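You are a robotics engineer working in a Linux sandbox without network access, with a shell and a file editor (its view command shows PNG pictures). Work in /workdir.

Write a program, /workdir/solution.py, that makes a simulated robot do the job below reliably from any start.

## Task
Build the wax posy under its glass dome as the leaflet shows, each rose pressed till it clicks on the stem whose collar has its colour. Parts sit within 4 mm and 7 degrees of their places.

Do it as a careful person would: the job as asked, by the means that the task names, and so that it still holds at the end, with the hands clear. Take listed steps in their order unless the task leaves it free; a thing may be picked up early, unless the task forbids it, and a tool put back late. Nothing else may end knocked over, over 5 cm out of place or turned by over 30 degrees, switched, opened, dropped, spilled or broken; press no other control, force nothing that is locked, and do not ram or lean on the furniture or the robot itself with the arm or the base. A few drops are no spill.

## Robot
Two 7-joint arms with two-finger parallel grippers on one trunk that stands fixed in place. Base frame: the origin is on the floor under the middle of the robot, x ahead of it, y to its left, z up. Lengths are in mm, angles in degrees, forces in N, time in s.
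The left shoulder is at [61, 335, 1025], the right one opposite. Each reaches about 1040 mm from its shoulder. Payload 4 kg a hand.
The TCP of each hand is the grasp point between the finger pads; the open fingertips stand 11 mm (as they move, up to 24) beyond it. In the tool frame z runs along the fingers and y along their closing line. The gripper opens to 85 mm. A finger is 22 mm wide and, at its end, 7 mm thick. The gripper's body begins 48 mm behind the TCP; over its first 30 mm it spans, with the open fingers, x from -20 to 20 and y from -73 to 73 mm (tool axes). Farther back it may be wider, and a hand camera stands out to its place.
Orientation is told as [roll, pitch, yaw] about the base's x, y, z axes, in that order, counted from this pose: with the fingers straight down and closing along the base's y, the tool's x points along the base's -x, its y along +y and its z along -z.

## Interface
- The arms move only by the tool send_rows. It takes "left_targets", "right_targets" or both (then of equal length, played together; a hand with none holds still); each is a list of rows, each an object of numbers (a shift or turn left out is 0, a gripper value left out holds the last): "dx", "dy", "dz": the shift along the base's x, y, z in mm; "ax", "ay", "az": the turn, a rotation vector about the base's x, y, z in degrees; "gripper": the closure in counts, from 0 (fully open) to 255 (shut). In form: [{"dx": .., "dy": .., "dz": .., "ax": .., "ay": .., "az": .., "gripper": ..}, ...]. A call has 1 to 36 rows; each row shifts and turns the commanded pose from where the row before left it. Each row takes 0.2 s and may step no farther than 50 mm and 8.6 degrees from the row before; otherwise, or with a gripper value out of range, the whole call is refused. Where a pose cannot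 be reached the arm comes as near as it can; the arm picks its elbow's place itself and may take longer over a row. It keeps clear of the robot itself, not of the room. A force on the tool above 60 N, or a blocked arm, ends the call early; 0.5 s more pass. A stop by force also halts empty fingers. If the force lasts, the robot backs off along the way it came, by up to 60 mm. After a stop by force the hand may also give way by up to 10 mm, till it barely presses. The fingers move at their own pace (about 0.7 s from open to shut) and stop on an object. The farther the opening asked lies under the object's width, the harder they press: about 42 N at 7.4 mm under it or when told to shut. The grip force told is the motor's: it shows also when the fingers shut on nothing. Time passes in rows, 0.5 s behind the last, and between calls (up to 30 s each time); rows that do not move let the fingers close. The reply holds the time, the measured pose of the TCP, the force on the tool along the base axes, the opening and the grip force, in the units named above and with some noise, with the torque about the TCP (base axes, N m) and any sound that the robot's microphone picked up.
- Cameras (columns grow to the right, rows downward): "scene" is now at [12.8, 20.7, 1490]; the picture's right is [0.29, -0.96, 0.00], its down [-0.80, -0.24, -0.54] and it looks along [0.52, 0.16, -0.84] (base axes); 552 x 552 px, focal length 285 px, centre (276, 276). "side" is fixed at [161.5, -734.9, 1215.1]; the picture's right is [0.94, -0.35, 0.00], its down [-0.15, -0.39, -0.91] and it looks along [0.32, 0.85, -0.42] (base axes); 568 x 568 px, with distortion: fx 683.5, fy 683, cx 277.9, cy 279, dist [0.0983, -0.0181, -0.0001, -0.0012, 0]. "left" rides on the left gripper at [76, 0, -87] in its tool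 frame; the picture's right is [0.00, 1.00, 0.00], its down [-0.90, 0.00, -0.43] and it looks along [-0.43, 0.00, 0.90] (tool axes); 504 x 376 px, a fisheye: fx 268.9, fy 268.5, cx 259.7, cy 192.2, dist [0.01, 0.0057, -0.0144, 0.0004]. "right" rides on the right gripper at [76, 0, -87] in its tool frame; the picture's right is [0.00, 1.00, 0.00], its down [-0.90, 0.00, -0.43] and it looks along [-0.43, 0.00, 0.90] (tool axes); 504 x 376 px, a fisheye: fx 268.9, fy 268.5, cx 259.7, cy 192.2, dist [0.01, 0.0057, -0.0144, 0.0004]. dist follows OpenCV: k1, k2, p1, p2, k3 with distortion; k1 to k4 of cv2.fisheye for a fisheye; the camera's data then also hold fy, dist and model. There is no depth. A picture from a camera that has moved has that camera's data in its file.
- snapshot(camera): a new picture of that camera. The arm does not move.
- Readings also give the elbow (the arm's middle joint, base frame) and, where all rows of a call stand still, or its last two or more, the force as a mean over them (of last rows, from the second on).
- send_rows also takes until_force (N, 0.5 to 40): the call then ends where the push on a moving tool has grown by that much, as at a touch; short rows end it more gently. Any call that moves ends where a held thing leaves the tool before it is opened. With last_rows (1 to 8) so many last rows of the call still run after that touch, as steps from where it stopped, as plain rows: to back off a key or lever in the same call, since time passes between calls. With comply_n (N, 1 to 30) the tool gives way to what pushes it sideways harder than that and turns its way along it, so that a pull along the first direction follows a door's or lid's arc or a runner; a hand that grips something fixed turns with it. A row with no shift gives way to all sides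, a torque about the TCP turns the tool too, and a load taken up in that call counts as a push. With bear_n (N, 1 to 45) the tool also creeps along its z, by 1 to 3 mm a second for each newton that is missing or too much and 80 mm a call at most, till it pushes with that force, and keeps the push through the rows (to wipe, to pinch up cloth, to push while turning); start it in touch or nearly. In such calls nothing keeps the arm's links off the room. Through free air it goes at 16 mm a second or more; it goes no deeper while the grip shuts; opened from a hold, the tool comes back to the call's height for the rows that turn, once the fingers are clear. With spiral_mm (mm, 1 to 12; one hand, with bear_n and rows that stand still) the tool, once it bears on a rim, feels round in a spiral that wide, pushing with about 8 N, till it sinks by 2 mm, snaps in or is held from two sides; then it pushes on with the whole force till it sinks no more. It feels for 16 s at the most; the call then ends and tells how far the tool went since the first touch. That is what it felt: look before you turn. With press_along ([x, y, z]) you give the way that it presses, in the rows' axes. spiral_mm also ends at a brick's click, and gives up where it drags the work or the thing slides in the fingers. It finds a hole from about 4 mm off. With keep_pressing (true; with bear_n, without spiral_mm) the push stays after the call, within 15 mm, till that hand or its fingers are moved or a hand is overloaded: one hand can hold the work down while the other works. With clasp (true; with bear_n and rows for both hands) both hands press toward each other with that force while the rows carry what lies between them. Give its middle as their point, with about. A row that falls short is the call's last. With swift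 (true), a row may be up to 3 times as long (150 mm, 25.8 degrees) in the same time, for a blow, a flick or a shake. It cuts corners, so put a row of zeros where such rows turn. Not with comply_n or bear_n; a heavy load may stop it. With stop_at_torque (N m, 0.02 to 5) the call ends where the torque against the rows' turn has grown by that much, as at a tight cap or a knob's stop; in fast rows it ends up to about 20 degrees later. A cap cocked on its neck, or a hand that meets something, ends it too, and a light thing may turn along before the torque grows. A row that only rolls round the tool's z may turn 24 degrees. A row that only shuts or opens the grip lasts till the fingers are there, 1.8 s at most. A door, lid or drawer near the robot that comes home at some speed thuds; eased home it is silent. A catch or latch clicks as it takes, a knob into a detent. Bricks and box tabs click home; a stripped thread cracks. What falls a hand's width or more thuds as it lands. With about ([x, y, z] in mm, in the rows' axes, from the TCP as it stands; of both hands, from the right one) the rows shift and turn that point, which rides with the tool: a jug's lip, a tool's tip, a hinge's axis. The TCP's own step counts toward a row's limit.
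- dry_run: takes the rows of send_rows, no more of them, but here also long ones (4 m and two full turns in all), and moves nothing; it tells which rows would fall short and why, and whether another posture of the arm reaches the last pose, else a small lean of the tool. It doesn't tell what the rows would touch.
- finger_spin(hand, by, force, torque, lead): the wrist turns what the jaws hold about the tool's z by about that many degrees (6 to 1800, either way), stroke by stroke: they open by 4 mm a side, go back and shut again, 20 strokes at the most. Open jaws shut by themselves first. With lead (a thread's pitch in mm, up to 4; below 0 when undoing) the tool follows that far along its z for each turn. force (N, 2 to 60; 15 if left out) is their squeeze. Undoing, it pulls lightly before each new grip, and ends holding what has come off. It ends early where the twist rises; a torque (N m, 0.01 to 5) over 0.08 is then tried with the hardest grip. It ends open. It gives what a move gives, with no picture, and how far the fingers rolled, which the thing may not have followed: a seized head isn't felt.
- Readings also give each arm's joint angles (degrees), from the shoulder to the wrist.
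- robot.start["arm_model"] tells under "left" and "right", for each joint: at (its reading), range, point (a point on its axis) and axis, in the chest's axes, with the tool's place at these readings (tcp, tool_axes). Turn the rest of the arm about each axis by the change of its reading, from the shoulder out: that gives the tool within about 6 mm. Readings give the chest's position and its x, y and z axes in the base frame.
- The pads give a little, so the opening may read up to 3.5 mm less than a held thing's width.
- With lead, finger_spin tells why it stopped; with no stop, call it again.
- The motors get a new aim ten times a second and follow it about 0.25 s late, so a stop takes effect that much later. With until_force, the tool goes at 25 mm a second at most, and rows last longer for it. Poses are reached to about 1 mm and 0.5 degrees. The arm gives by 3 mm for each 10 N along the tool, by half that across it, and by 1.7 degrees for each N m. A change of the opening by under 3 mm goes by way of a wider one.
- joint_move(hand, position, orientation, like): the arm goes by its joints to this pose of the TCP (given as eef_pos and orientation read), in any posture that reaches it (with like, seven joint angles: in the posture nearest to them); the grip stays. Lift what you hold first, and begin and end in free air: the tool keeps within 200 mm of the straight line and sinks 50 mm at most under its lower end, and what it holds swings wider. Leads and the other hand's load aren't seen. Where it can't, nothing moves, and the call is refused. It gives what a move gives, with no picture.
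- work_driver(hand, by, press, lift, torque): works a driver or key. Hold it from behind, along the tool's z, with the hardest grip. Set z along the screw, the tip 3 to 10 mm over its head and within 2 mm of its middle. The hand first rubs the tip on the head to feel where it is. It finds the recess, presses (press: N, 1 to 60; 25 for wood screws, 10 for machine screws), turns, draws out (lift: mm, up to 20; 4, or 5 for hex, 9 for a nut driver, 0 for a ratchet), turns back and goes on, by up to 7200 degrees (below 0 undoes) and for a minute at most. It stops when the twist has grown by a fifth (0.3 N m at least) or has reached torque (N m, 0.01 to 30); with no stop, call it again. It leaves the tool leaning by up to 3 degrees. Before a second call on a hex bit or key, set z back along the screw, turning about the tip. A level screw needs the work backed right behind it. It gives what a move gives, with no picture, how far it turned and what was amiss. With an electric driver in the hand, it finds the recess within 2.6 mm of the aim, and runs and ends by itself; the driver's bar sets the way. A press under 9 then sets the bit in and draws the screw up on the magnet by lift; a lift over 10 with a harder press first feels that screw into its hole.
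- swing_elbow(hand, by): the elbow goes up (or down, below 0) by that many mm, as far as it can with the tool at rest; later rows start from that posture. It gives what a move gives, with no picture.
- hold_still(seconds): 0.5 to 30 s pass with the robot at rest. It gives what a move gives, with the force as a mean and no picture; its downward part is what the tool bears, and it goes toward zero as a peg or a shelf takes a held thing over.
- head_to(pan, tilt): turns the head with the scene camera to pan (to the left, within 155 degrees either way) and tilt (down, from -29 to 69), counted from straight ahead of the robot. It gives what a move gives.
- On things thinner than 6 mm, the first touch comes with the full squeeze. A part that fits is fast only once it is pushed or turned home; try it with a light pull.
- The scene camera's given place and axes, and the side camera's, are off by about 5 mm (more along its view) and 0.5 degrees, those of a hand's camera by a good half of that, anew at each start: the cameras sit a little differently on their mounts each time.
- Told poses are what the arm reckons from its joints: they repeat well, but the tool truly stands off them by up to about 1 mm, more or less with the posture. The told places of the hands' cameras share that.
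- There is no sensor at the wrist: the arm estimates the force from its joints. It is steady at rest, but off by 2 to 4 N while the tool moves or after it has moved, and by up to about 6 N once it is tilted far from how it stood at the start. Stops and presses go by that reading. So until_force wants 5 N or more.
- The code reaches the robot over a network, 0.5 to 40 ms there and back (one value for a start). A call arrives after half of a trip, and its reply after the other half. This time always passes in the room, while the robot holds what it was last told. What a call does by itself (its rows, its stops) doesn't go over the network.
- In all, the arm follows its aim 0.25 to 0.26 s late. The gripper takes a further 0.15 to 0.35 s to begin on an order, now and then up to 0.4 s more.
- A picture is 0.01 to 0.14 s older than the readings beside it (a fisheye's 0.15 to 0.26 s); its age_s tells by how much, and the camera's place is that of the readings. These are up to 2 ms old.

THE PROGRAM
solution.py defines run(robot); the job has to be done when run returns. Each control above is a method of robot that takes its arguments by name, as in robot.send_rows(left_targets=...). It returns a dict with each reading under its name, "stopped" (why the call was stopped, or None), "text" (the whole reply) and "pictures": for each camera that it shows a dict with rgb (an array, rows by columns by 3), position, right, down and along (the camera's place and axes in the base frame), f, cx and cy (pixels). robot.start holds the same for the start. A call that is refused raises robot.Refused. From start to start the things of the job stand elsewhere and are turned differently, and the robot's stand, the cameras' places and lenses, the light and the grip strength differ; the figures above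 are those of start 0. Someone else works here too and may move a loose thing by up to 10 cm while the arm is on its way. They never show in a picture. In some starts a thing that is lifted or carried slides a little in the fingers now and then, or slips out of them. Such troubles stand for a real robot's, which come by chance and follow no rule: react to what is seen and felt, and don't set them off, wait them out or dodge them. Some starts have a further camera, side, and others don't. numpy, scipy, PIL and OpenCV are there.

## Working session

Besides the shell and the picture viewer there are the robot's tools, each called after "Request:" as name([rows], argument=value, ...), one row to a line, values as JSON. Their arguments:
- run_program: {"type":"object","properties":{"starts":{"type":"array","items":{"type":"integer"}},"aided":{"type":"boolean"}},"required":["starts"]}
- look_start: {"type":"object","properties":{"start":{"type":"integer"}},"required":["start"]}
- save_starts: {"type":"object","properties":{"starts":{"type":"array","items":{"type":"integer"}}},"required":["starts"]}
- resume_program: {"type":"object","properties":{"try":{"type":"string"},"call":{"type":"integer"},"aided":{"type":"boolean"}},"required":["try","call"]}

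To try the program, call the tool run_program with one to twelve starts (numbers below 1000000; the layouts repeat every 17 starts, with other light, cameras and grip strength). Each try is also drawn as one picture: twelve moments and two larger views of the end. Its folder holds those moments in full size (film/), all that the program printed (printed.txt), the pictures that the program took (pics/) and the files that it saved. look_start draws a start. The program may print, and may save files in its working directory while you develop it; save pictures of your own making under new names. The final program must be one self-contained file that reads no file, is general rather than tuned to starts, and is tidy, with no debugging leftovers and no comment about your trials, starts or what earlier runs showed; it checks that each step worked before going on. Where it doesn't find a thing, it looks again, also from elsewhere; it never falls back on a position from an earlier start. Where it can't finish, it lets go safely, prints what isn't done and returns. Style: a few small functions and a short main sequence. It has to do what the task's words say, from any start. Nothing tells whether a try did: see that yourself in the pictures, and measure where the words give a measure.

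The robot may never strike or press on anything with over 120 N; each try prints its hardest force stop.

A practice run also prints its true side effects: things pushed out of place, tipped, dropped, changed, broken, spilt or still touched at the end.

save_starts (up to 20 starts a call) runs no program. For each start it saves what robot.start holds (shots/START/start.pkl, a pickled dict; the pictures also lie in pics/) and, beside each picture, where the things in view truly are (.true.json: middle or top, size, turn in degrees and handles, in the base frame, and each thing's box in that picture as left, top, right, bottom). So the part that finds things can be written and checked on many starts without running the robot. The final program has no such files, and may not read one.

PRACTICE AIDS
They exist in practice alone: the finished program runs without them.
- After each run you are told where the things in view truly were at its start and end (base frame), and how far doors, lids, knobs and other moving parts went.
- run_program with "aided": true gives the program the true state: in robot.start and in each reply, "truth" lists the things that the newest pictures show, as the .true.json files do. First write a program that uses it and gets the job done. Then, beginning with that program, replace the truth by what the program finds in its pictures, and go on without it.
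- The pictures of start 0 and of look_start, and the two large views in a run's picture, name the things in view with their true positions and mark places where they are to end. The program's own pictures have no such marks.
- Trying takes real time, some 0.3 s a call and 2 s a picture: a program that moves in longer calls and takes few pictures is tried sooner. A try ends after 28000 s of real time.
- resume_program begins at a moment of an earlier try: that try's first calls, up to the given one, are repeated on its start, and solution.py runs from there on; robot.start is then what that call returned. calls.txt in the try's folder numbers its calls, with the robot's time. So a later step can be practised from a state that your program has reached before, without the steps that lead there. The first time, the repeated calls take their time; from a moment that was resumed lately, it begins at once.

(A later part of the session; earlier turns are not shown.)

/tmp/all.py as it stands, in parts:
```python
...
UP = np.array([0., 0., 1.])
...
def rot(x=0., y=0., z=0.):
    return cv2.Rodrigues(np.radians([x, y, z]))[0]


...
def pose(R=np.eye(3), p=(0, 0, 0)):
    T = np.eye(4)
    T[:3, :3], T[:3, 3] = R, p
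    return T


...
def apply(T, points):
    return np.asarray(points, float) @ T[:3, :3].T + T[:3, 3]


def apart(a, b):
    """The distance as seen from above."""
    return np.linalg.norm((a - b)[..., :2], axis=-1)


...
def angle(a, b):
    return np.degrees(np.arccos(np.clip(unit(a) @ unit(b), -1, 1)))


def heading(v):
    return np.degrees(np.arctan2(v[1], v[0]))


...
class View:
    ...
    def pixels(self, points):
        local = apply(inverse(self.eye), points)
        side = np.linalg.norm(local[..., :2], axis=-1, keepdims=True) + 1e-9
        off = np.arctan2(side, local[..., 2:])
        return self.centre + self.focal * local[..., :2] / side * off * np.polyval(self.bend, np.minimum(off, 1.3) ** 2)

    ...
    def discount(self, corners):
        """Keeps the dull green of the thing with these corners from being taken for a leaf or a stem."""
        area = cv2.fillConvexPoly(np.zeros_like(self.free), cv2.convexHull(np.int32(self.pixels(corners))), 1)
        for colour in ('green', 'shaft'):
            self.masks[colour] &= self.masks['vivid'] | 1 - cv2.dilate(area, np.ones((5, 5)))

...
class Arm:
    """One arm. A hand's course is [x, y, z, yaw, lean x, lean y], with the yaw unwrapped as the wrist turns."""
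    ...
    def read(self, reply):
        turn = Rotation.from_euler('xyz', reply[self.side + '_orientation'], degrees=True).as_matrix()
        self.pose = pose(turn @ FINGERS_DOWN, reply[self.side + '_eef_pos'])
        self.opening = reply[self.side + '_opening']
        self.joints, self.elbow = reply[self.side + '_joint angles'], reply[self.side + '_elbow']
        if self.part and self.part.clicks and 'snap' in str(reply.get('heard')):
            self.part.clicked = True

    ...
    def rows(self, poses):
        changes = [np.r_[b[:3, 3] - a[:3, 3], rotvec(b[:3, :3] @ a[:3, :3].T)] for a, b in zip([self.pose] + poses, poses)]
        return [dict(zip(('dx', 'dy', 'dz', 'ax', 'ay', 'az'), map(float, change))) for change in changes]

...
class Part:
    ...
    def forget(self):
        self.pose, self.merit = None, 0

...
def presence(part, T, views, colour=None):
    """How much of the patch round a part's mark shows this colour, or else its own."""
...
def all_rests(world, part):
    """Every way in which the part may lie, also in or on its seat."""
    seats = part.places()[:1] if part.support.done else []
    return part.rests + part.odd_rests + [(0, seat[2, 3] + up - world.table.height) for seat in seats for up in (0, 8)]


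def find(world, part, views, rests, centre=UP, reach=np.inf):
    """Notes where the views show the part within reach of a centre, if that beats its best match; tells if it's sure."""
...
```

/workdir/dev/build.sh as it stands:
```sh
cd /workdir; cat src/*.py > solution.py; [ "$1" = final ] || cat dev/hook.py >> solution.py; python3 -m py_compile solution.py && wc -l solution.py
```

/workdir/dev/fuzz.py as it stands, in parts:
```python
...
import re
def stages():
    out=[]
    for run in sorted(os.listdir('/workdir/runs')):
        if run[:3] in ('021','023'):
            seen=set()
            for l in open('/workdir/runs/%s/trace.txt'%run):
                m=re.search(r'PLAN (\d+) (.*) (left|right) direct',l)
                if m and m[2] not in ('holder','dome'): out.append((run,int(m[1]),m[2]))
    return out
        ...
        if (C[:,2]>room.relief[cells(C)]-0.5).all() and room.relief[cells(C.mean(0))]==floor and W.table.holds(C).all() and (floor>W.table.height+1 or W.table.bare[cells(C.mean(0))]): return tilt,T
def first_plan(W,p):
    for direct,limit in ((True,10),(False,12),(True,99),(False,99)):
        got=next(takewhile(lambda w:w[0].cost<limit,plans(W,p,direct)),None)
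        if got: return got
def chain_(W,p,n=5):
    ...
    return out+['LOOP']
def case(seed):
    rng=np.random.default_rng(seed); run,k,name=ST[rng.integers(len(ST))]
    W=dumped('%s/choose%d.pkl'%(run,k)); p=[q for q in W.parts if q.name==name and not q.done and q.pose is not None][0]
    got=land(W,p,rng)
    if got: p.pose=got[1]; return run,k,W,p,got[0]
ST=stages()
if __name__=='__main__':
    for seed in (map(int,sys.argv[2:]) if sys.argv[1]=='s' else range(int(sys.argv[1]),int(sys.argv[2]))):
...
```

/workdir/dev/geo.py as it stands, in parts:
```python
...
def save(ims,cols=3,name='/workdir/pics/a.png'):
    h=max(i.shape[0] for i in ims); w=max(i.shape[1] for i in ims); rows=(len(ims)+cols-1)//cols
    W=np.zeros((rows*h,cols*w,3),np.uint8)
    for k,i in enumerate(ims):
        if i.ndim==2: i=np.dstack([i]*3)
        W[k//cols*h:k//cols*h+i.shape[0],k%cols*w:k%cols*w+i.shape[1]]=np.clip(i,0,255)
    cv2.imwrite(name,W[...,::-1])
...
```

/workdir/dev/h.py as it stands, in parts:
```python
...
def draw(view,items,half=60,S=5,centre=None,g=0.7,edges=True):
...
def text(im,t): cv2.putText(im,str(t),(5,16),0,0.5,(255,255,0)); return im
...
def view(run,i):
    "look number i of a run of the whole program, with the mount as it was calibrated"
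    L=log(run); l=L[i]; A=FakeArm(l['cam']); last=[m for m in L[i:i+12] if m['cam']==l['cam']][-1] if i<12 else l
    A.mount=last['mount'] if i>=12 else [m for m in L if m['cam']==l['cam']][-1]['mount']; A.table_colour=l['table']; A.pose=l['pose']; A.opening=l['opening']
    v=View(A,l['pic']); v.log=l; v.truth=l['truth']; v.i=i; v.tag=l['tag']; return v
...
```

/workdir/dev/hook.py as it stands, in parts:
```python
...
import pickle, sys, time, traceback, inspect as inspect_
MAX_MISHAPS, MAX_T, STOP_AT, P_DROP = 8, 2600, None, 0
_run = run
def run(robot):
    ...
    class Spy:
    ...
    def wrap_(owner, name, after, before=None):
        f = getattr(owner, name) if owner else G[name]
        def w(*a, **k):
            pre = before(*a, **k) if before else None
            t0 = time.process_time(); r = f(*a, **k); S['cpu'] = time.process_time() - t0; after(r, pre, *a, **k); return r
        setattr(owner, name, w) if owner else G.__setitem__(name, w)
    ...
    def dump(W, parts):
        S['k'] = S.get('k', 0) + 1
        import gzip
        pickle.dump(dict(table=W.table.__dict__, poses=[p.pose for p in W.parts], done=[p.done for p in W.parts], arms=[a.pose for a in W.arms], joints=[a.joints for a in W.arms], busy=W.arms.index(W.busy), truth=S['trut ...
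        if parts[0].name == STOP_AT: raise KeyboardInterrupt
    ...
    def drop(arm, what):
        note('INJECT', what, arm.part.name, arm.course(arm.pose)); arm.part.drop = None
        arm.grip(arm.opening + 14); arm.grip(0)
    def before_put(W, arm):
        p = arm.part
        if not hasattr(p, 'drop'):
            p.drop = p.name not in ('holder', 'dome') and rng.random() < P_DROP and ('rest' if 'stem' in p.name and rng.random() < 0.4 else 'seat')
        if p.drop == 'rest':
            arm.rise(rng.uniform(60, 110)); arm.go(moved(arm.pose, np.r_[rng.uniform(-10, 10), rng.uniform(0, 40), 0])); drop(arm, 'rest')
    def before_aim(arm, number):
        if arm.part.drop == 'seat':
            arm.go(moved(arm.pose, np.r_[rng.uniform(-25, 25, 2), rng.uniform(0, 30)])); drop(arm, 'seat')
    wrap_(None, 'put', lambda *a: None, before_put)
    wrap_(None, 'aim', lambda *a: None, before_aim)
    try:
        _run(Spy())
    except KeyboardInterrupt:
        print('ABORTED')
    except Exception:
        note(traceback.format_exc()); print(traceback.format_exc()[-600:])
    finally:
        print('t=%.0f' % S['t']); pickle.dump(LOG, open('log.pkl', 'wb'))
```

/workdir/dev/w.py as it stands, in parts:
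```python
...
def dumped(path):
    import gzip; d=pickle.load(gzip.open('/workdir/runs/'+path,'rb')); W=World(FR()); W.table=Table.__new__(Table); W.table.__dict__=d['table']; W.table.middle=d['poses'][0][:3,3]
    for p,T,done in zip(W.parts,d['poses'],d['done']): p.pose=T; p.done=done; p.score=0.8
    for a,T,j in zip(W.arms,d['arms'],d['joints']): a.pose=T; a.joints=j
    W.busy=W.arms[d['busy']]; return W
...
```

View /workdir/pics/a.png

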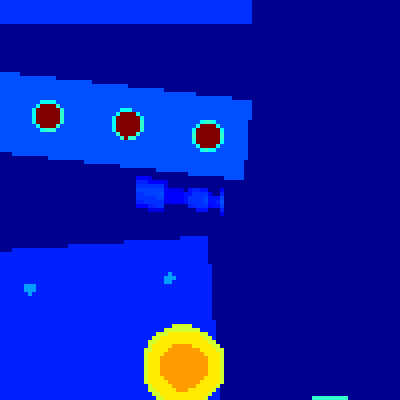

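```bash
cd /workdir && for p in 015 016 017 018 019 020 021; do python3 dev/drops.py $p 2>/dev/null | grep -E " nat " | cut -c1-130; done; cat dev/drops.py | head -40
```

```text
   96 nat holder -> [([0, 0, 34], 0)] :  <there is no way to take the > <there is no way to take the >
  185 nat leaf -> [([66, -317, 8], 115)] :  llR lld llR lld llR llR lld ysd rsd psd wsd yrd rrd prd wrd! wrd! wrd! wrd! wrd ddd
  801 nat red stem -> [([68, -39, 4], 87)] :  <there is no way to take the > <there is no way to take the > <there is no way to ta
 1017 nat yellow rose -> [([-21, 2, 58], 19)] :  yrd
 1145 nat yellow rose -> [([-4, -15, 58], 60)] :  <the yellow rose is not found> <the yellow rose is not found>
  346 nat leaf -> [([156, 320, 8], 115)] :  llR lld llR llR lld ysd rsd psd wsd
  849 nat white stem -> [([60, -84, 4], 88)] :  wsR wsd
 1022 nat white stem -> [] :  wsd yrd rrd prd wrR! wrR wrd
 1409 nat white rose -> [([43, -109, 14], 57)] :  wrd ddd
  167 nat leaf -> [([4, 37, 31], 75)] :  llR lld llR lld <the leaf is not found instal> <the leaf is not found instal> <the leaf i
  363 nat leaf -> [([86, -275, 7], 60)] :  llR lld ysd rsd
  622 nat red stem -> [([1, -182, 14], 87)] :  rsR rsR rsd
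  872 nat red stem -> [] :  rsR! <there is no way to take the > rsR! rsR! rsR rsd <the pink stem is not found i> <the pink stem is
  492 nat leaf -> [([-23, -4, 30], 80)] :  llR! llR! llR! llR! llR
  967 nat leaf -> [] : 
  968 nat leaf -> [] : 
  970 nat leaf -> [] : 
  971 nat leaf -> [] : 
  972 nat leaf -> [] : 
  974 nat leaf -> [] : 
  322 nat leaf -> [([-105, 130, 3], 73)] :  lld llR lld ysd rsd psd wsd yrd rrd prd wrd ddd
  534 nat pink stem -> [] :  psd wsd yrd rrd prd wrd ddd
  652 nat red stem -> [([9, -177, 14], 87)] :  psd wsd rsR rsR rsd yrd rrd prd wrd ddd
import glob,re,pickle,sys,numpy as np
NAMES = {'holder': 'green stem holder', 'leaf': 'wax leaf', 'dome': 'glass dome', 'yellow stem': 'short stem', 'red stem': 'medium stem', 'pink stem': 'long stem', 'white stem': 'tall stem', **{c + ' rose': c + ' wax rose' for c in ('red','pink','white','yellow')}}
for f in sorted(sum((glob.glob('/workdir/runs/%s*/trace.txt'%a) for a in sys.argv[1:]),[])):
    run=f.split('/')[-2]; L=pickle.load(open('/workdir/runs/%s/log.pkl'%run,'rb')); b=[x for e in L[:8] for x in e['truth'] if x['name']=='walnut base'][0]['centre']; b=np.r_[b[:2],740]
    part=None; ev=[]; lines=open(f).read().split('\n')
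    for l in lines:
        m=re.match(r'\s*([\d.]+) PLAN (\d+ )?([a-z ]+?) (left|right) (\w+)',l)
        if m: part=m[3]; ev.append((float(m[1]),'P',part,m[5][0]))
        m=re.match(r'\s*([\d.]+) MISHAP (.*)',l)
        if m: ev.append((float(m[1]),'S' if 'left the tool' in l or 'no longer' in l else 'M',part,'inj' if 'drop' in l else 'nat' if 'left the tool' in l or 'no longer' in l else m[2][:28]))
        m=re.match(r'\s*([\d.]+) +take (True|False)',l)
        if m and m[2]=='False': ev.append((float(m[1]),'F',part,''))
    print('==',run,'end',round(L[-1]['t']),'done',sum(L[-1]['done'])); out=''
    for t,k,p,x in ev:
        if k=='S':
            was={tuple(y['centre']) for e in L if e['t']<=t for y in e['truth']}
            tr={tuple(y['centre']):y for e in L if t<e['t']<t+100 for y in e['truth'] if y['name']==NAMES[p] and not any(np.linalg.norm(np.subtract(y['centre'],w))<4 for w in was)}
            out+='\n %4.0f %s %s -> %s : '%(t,x,p,[(np.int32(c-b).tolist(),y['tilt']) for c,y in list(tr.items())[:1]])
        else: out+={'P':' '+p[0]+p.split()[-1][0]+x,'F':'!','M':' <%s>'%x}[k]
    print('\n'.join(s[:230] for s in out.split('\n')[1:]))
```

```bash
cd /workdir && for p in 018 019 020 022; do python3 dev/drops.py $p 2>/dev/null | cut -c1-150; done; cat dev/t31.py | head -30; cat dev/t32.py | head -20
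```

```text
== 018_start3 end 1222 done 4

== 018_start6 end 749 done 13

== 018_start7 end 1772 done 3

== 018_start9 end 1571 done 13
  346 nat leaf -> [([156, 320, 8], 115)] :  llR lld llR llR lld ysd rsd psd wsd
  849 nat white stem -> [([60, -84, 4], 88)] :  wsR wsd
 1022 nat white stem -> [] :  wsd yrd rrd prd wrR! wrR wrd
 1409 nat white rose -> [([43, -109, 14], 57)] :  wrd ddd
== 020_start1 end 2313 done 4
  167 nat leaf -> [([4, 37, 31], 75)] :  llR lld llR lld <the leaf is not found instal> <the leaf is not found instal> <the leaf is not found instal> 
== 020_start13 end 722 done 13

== 020_start2 end 1746 done 7
  363 nat leaf -> [([86, -275, 7], 60)] :  llR lld ysd rsd
  622 nat red stem -> [([1, -182, 14], 87)] :  rsR rsR rsd
  872 nat red stem -> [] :  rsR! <there is no way to take the > rsR! rsR! rsR rsd <the pink stem is not found i> <the pink stem is not found i> <the p
== 020_start3 end 840 done 13

== 020_start7 end 958 done 3
  492 nat leaf -> [([-23, -4, 30], 80)] :  llR! llR! llR! llR! llR
  967 nat leaf -> [] : 
  968 nat leaf -> [] : 
  970 nat leaf -> [] : 
  971 nat leaf -> [] : 
  972 nat leaf -> [] : 
  974 nat leaf -> [] : 
== 020_start8 end 1099 done 13

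== 022_start17 end 2411 done 5
  233 inj leaf -> [([-18, 43, 25], 76)] :  llR lld
  478 inj leaf -> [([47, -45, 17], 111)] :  llR lld
  741 inj leaf -> [([-75, 22, 12], 97)] :  lld llR lld llR lld ysd
 1202 inj yellow stem -> [([-20, -4, 45], 0)] :  ysd! ysd! ysd! ysd! ysd! ysd! ysd! ysd! ysd! ysd! ysd! ysd! ysd! ysd! ysd! ysd! ysd! ysd! ysd! ysd! y
== 022_start22 end 1598 done 8
  377 inj leaf -> [([-84, -7, 14], 110)] :  llR lld llR lld
  746 inj leaf -> [([-85, 5, 12], 96)] :  llR lld ysd rsd psd wsd
 1070 inj white stem -> [([8, 13, 29], 87)] :  <there is no way to take the > <the left arm fell short go<t> <the left arm fell short go<t> <the left 
== 022_start28 end 1416 done 12
  282 inj leaf -> [([12, 93, 3], 73)] :  llR lld llR
  532 nat leaf -> [([-43, -7, 47], 4)] :  llR lld ysd rsd psd wsd
  858 inj white stem -> [([44, -148, 4], 88)] :  wsR wsR wsd yrd rrd prd wrd
 1234 inj white rose -> [([-66, 114, -726], 57)] :  wrR! wrd! wrR! wrR! wrR! wrd! wrR! wrR! wrR! wrR! wrR!
== 022_start29 end 3542 done 7
  287 nat leaf -> [([-51, 102, 3], 73)] :  llR lld llR lld
  618 inj leaf -> [([-91, -26, 3], 73)] :  llR lld ysd rsd
  872 inj red stem -> [([-5, -10, 36], 69)] :  psd wsd
 1062 nat white stem -> [([-20, -233, 4], 88)] :  <there is no way to take the > rsR! rsR! rsR! rsR! <there is no way to take the > rsR rsR! rsR! wsR!
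== 022_start31 end 1501 done 12
  319 inj leaf -> [([-40, 20, 29], 95)] :  <the left arm fell short go<t> <the left arm fell short go<t> llR lld ysd
  564 inj yellow stem -> [([0, -37, 45], 0)] :  ysd rsd psd wsd yrd rrd prd wrd
  952 inj white rose -> [([34, -135, 14], 56)] :  wrd <the right arm fell short go<> <the right arm fell short go<> wrd <the white stem is not where >
 1319 nat white rose -> [([106, 103, 17], 82)] :  <there is no way to take the > <there is no way to take the >
== 022_start32 end 2462 done 10
  461 inj yellow stem -> [([6, -122, 31], 0)] :  ysd rsd
  614 inj red stem -> [([-25, 6, 47], 35)] :  psd wsd
 1100 inj white stem -> [([-21, 1, 51], 58)] :  rsd! rsR rsd wsd! wsd <the holder is not where it w> wsd yrd! yrR yrd
 1790 inj yellow rose -> [([-112, -70, 14], 57)] :  yrR yrd rrd
 1990 inj red rose -> [([-16, 4, 57], 120)] :  <there is no way to take the > <there is no way to take the > <there is no way to take the > <there is 
exec(open('/workdir/dev/w.py').read())
run=sys.argv[1]; ks=list(map(int,sys.argv[2].split(','))); k=int(sys.argv[3]); L=log(run); W=World(FR()); p=W.parts[k]
V=[view(run,i) for i in ks]; mark=apply(L[ks[0]]['poses'][k],p.mark); print(mark)
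_s=settle
def settle(part,guess,views,usual=True):
    m=_s(part,guess,views,usual); print('   settle',usual,'guess tilt %.0f z %.0f yaw %.0f'%(angle(guess[:3,2],UP),apply(guess,part.mark)[2],heading(guess[:3,0])),'-> %.2f'%m.score,apply(m.pose,part.mark)); return m
rests=p.rests+p.odd_rests
heights=[apply(p.resting(t,0,UP,740.5+f),p.mark)[2] for t,f in rests]
for reach in (25,150):
    ok=lambda s:np.linalg.norm(s-mark,axis=1)<reach
    print(reach,patches(p,V,heights,ok))
    r=recognise(p,V,740.5,ok,rests); print([(round(m.score,2),apply(m.pose,p.mark)) for m in r])
    if r: break
exec(open('/workdir/dev/w.py').read())
pic=[]
for run,t,k in (('022_start22',1070,8),('022_start29',1130,6),('022_start32',1990,10),('022_start17',1202,5)):
    L=log(run); W=World(FR()); p=W.parts[k]
    I=[i for i,l in enumerate(L) if l['t']>t and 'inspect' in l['tag']][:3] if run!='022_start17' else [i for i,l in enumerate(L) if l['t']>t][2:5]
    T=L[I[-1]+1]['poses'][k]; tr=[x for i in I for x in L[i]['truth'] if x['name']==NAMES[p.name]]
    print(run,I,None if T is None else (apply(T,(0,0,p.corners[:,2].max()/2)),angle(T[:3,2],UP)),tr and tr[0]['centre'])
    for i in I:
        v=view(run,i); pic.append(text(draw(v,[(p.shape,T)] if T is not None else [],half=80 if run!='022_start17' else 50,S=2 if run!='022_start17' else 3.2,centre=L[i]['poses'][1][:3,3]+25*UP,edges=False),run))
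save(pic,3)
```

```bash
cd /workdir && python3 dev/t32.py
```

```text
022_start22 [120, 121, 122] None [458.0, 113.0, 769.0]
022_start29 [126, 127, 128] None [445.0, 40.0, 776.0]
022_start32 [235, 236, 237] (array([375.63, 103.29, 788.06]), np.float64(63.01328795461783)) [384.0, 104.0, 797.0]
022_start17 [124, 125, 126] None [430.0, 96.0, 785.0]
```

View /workdir/pics/a.png

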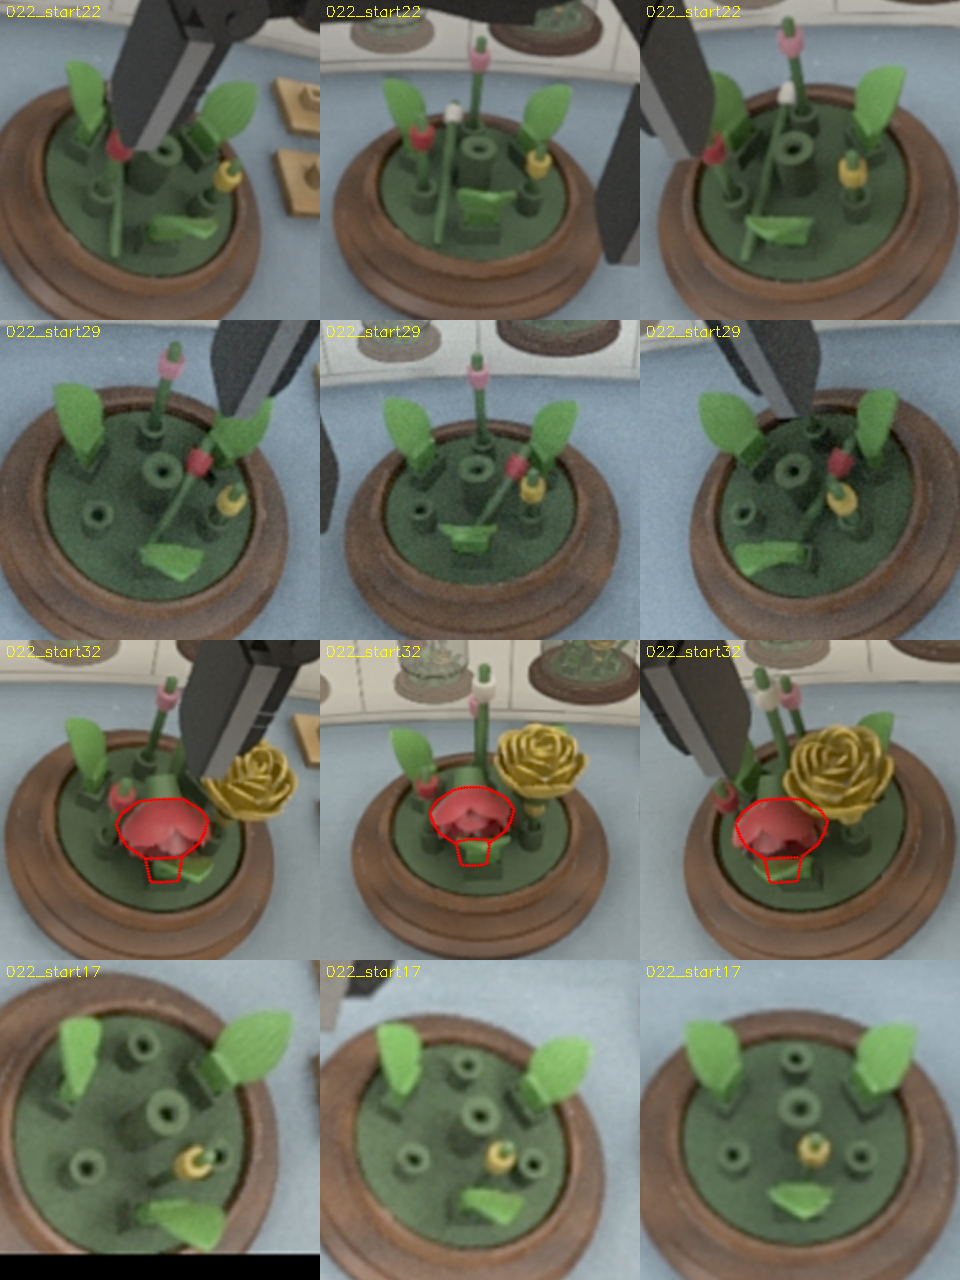

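```bash
cd /workdir && cat > dev/t33.py <<'E'
exec(open('/workdir/dev/fuzz.py').read().split("def stages")[0]); exec('def first_plan'+open('/workdir/dev/fuzz.py').read().split("def first_plan")[1].split("def case")[0])
import gzip
def scene(run,t,k):
    L=log(run); I=[i for i,l in enumerate(L) if l['t']>t and 'inspect' in l['tag']][:3]
    n=max([1]+[int(m[2]) for m in (re.match(r'\s*([\d.]+) PLAN (\d+)',l) for l in open('/workdir/runs/%s/trace.txt'%run)) if m and float(m[1])<t])
    W=dumped('%s/choose%d.pkl'%(run,n)); l=L[I[0]]
    for p,T,d in zip(W.parts,l['poses'],l['done']): p.pose=T; p.done=d
    V=[view(run,i) for i in I]
    for v in V: v.discount(apply(W.holder.pose,W.holder.corners))
    p=W.parts[k]; tr=min((x for i in I for x in L[i]['truth'] if x['name']==NAMES[p.name]),key=lambda x:apart(np.array(x['centre']),W.base.pose[:3,3]))
    return W,p,V,tr
HARD=(('022_start22',1070,8),('022_start29',1130,6),('022_start32',1990,10),('022_start32',1200,8),('022_start32',700,6),('022_start31',1319,12))
if __name__=='__main__':
    pic=[]
    for run,t,k in HARD:
        try: W,p,V,tr=scene(run,t,k)
        except Exception as e: print(run,t,repr(e)); continue
        p.forget(); t0=time.time(); find(W,p,V,all_rests(W,p),np.array(tr['centre']),70)
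        print(run,p.name,'truth',tr['centre'],tr['tilt'],tr['yaw'],'found',None if p.pose is None else (apply(p.pose,(0,0,p.corners[:,2].max()/2)),round(angle(p.pose[:3,2],UP)),round(heading(p.pose[:3,2])),round(p.score,2)),'%.0fs'%(time.time()-t0))
        pic+=[text(draw(v,[(p.shape,p.pose)] if p.pose is not None else [],half=75,S=2,centre=np.array(tr['centre']),edges=False),run) for v in V[1:]]
        if p.pose is not None: print('    ',chain_(W,p,1))
    save(pic,4)
E
python3 dev/t33.py
```

```text
022_start22 white stem truth [458.0, 113.0, 769.0] 87 80.0 found None 5s
022_start29 red stem truth [445.0, 40.0, 776.0] 69 127.0 found None 6s
022_start32 red rose truth [384.0, 104.0, 797.0] 120 125.0 found (array([375.63, 103.29, 788.06]), 63, 2, np.float64(0.63)) 2s
     ['NONE']
022_start32 white stem truth [379.0, 101.0, 791.0] 58 -74.0 found (array([378.98,  93.59, 790.02]), 53, -164, np.float64(0.51)) 2s
     ['ld8']
022_start32 red stem truth [375.0, 106.0, 787.0] 35 139.0 found None 5s
022_start31 white rose truth [706.0, 103.0, 757.0] 82 51.0 found None 0s
```

View /workdir/pics/a.png

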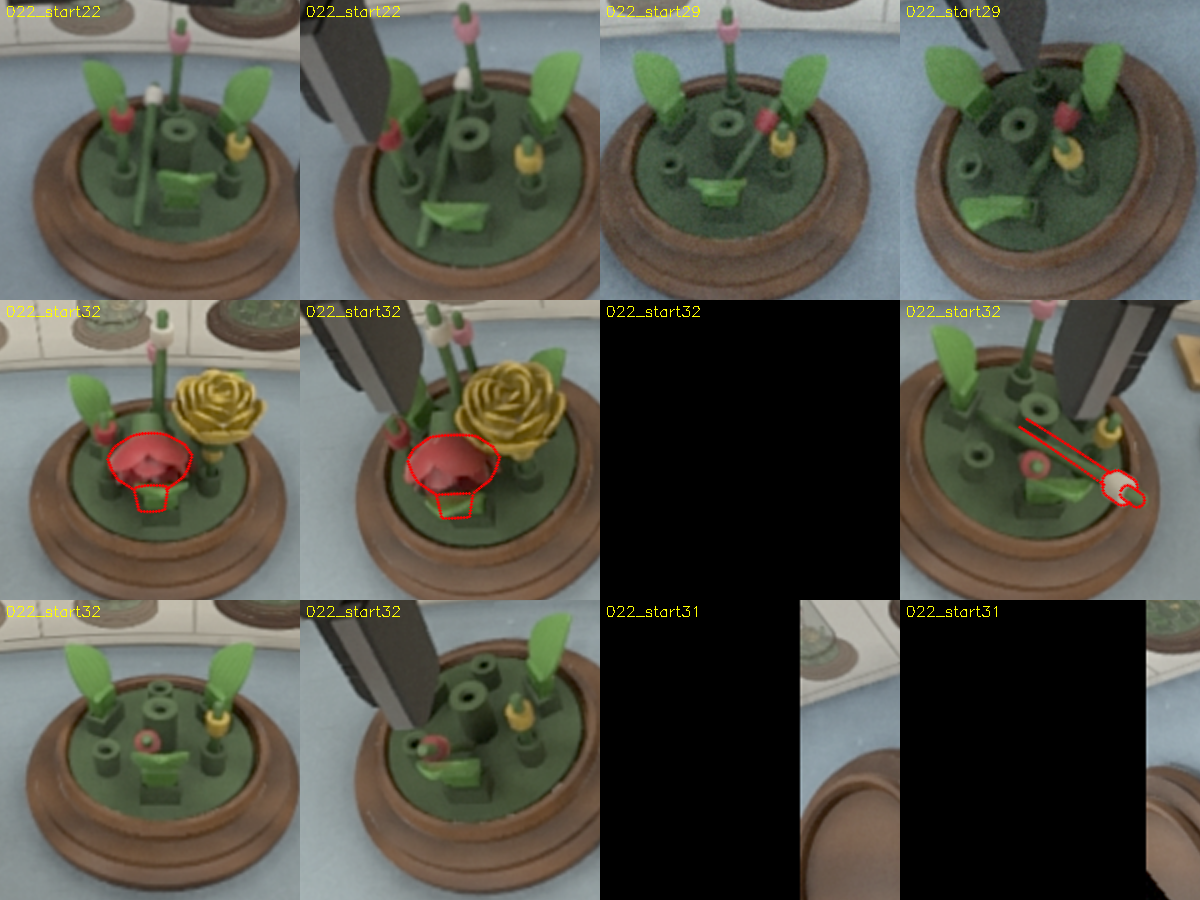

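```bash
cd /workdir && cat > /tmp/a.py <<'E'
exec(open('/workdir/dev/t33.py').read().split("if __name__")[0])
pic=[]; TRUE={}
for run,t,k in HARD[:3]+HARD[4:5]:
    W,p,V,tr=scene(run,t,k); c=np.array(tr['centre'],float); h=p.corners[:,2].max()/2
    best=max(((presence(p,T,V),a,T) for a in range(0,360,3) for R in [rot(z=a)@rot(y=tr['tilt'])] for T in [pose(R,c-h*R[:,2])]),key=lambda x:x[0])
    p.pose=best[2]; TRUE[run,t]=p.pose; print(run,p.name,'%.2f'%best[0],best[1],chain_(W,p,1))
    for v in V:
        g=np.log(cv2.GaussianBlur(v.rgb,(0,0),0.8)+4); hat=cv2.morphologyEx(g[...,1],cv2.MORPH_TOPHAT,cv2.getStructuringElement(cv2.MORPH_ELLIPSE,(13,13)))
        sat=g[...,1]-(g[...,0]+g[...,2])/2
        u,w=v.pixels(W.base.pose[:3,3]+35*UP).astype(int)
        def crop(im): return cv2.resize(np.pad(im,((90,90),(90,90),(0,0)))[w+20:w+160,u+20:u+160][::-1,::-1],(200,200))
        if v is not V[0]: pic+=[crop(gam(v.rgb,0.7)),crop(np.uint8(np.clip(hat*600,0,255))[...,None].repeat(3,2)),crop(np.uint8(np.clip(sat*300,0,255))[...,None].repeat(3,2))]
pickle.dump(TRUE,open('/workdir/dev/true_hard.pkl','wb'))
save(pic,6)
E
python3 /tmp/a.py
```

```text
022_start22 white stem 0.77 354 ['NONE']
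022_start29 red stem 0.98 327 ['NONE']
022_start32 red rose 0.61 198 ['NONE']
022_start32 red stem 0.26 180 ['rR9', 'LOOP']
```

View /workdir/pics/a.png

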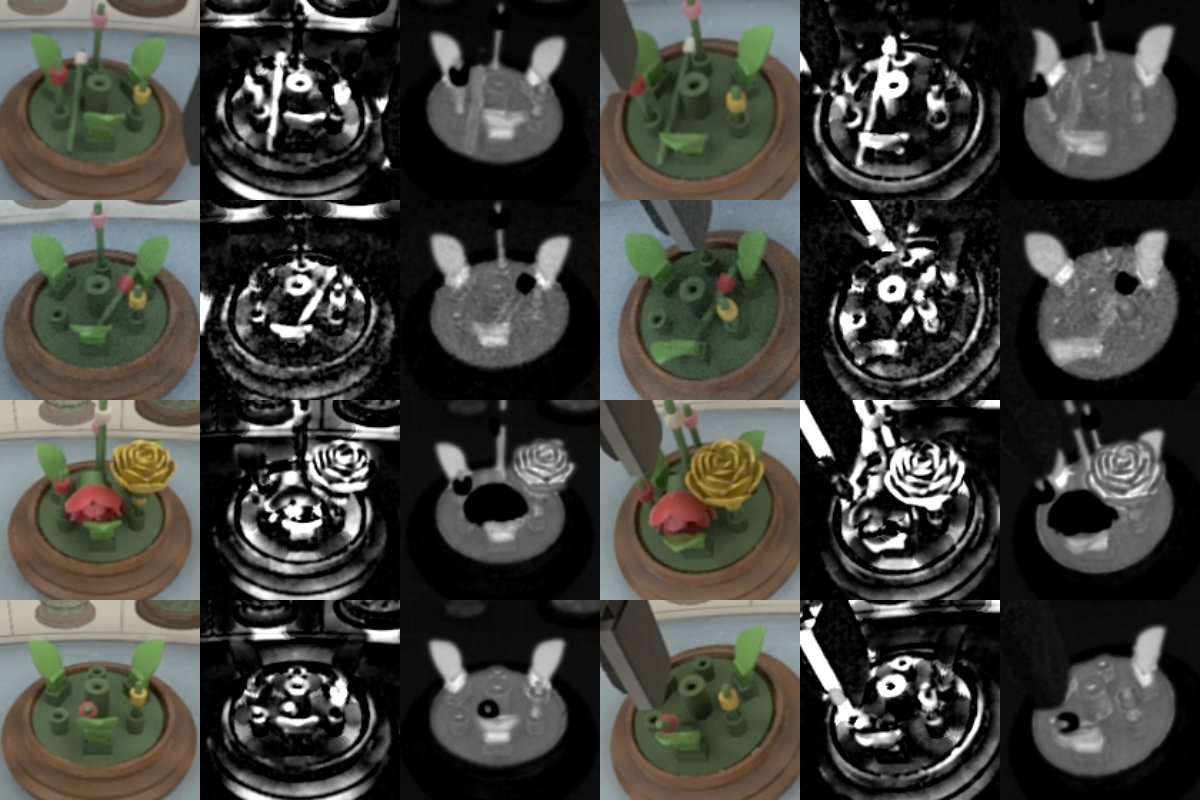

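```bash
cd /workdir && cat > /tmp/e.py <<'E'
s=open('/workdir/dev/hook.py').read()
a=s.index("    def before_put(W, arm):"); b=s.index("    try:\n        _run(Spy())")
s=s[:a]+'''    def before_put(W, arm):
        p = arm.part
        if not hasattr(p, 'drop'): p.drop = p.name != 'dome' and rng.random() < P_DROP and int(rng.uniform(3, 32))
    wrap_(None, 'put', lambda *a: None, before_put)
    send_ = Arm.send
    def send(arm, rows):
        n = getattr(arm.part, 'drop', None)
        if n and n <= len(rows): send_(arm, rows[:n]); drop(arm, 'carry')
        elif n: arm.part.drop -= len(rows)
        send_(arm, rows)
    Arm.send = send
'''+s[b:]
s=s.replace("P_DROP = 8, 2600, None, 0\n","P_DROP = 8, 2600, None, 0.12\n")
open('/workdir/dev/hook.py','w').write(s)
E
python3 /tmp/e.py; sh dev/build.sh; python3 -c "import solution"
```

```text
1607 solution.py
```

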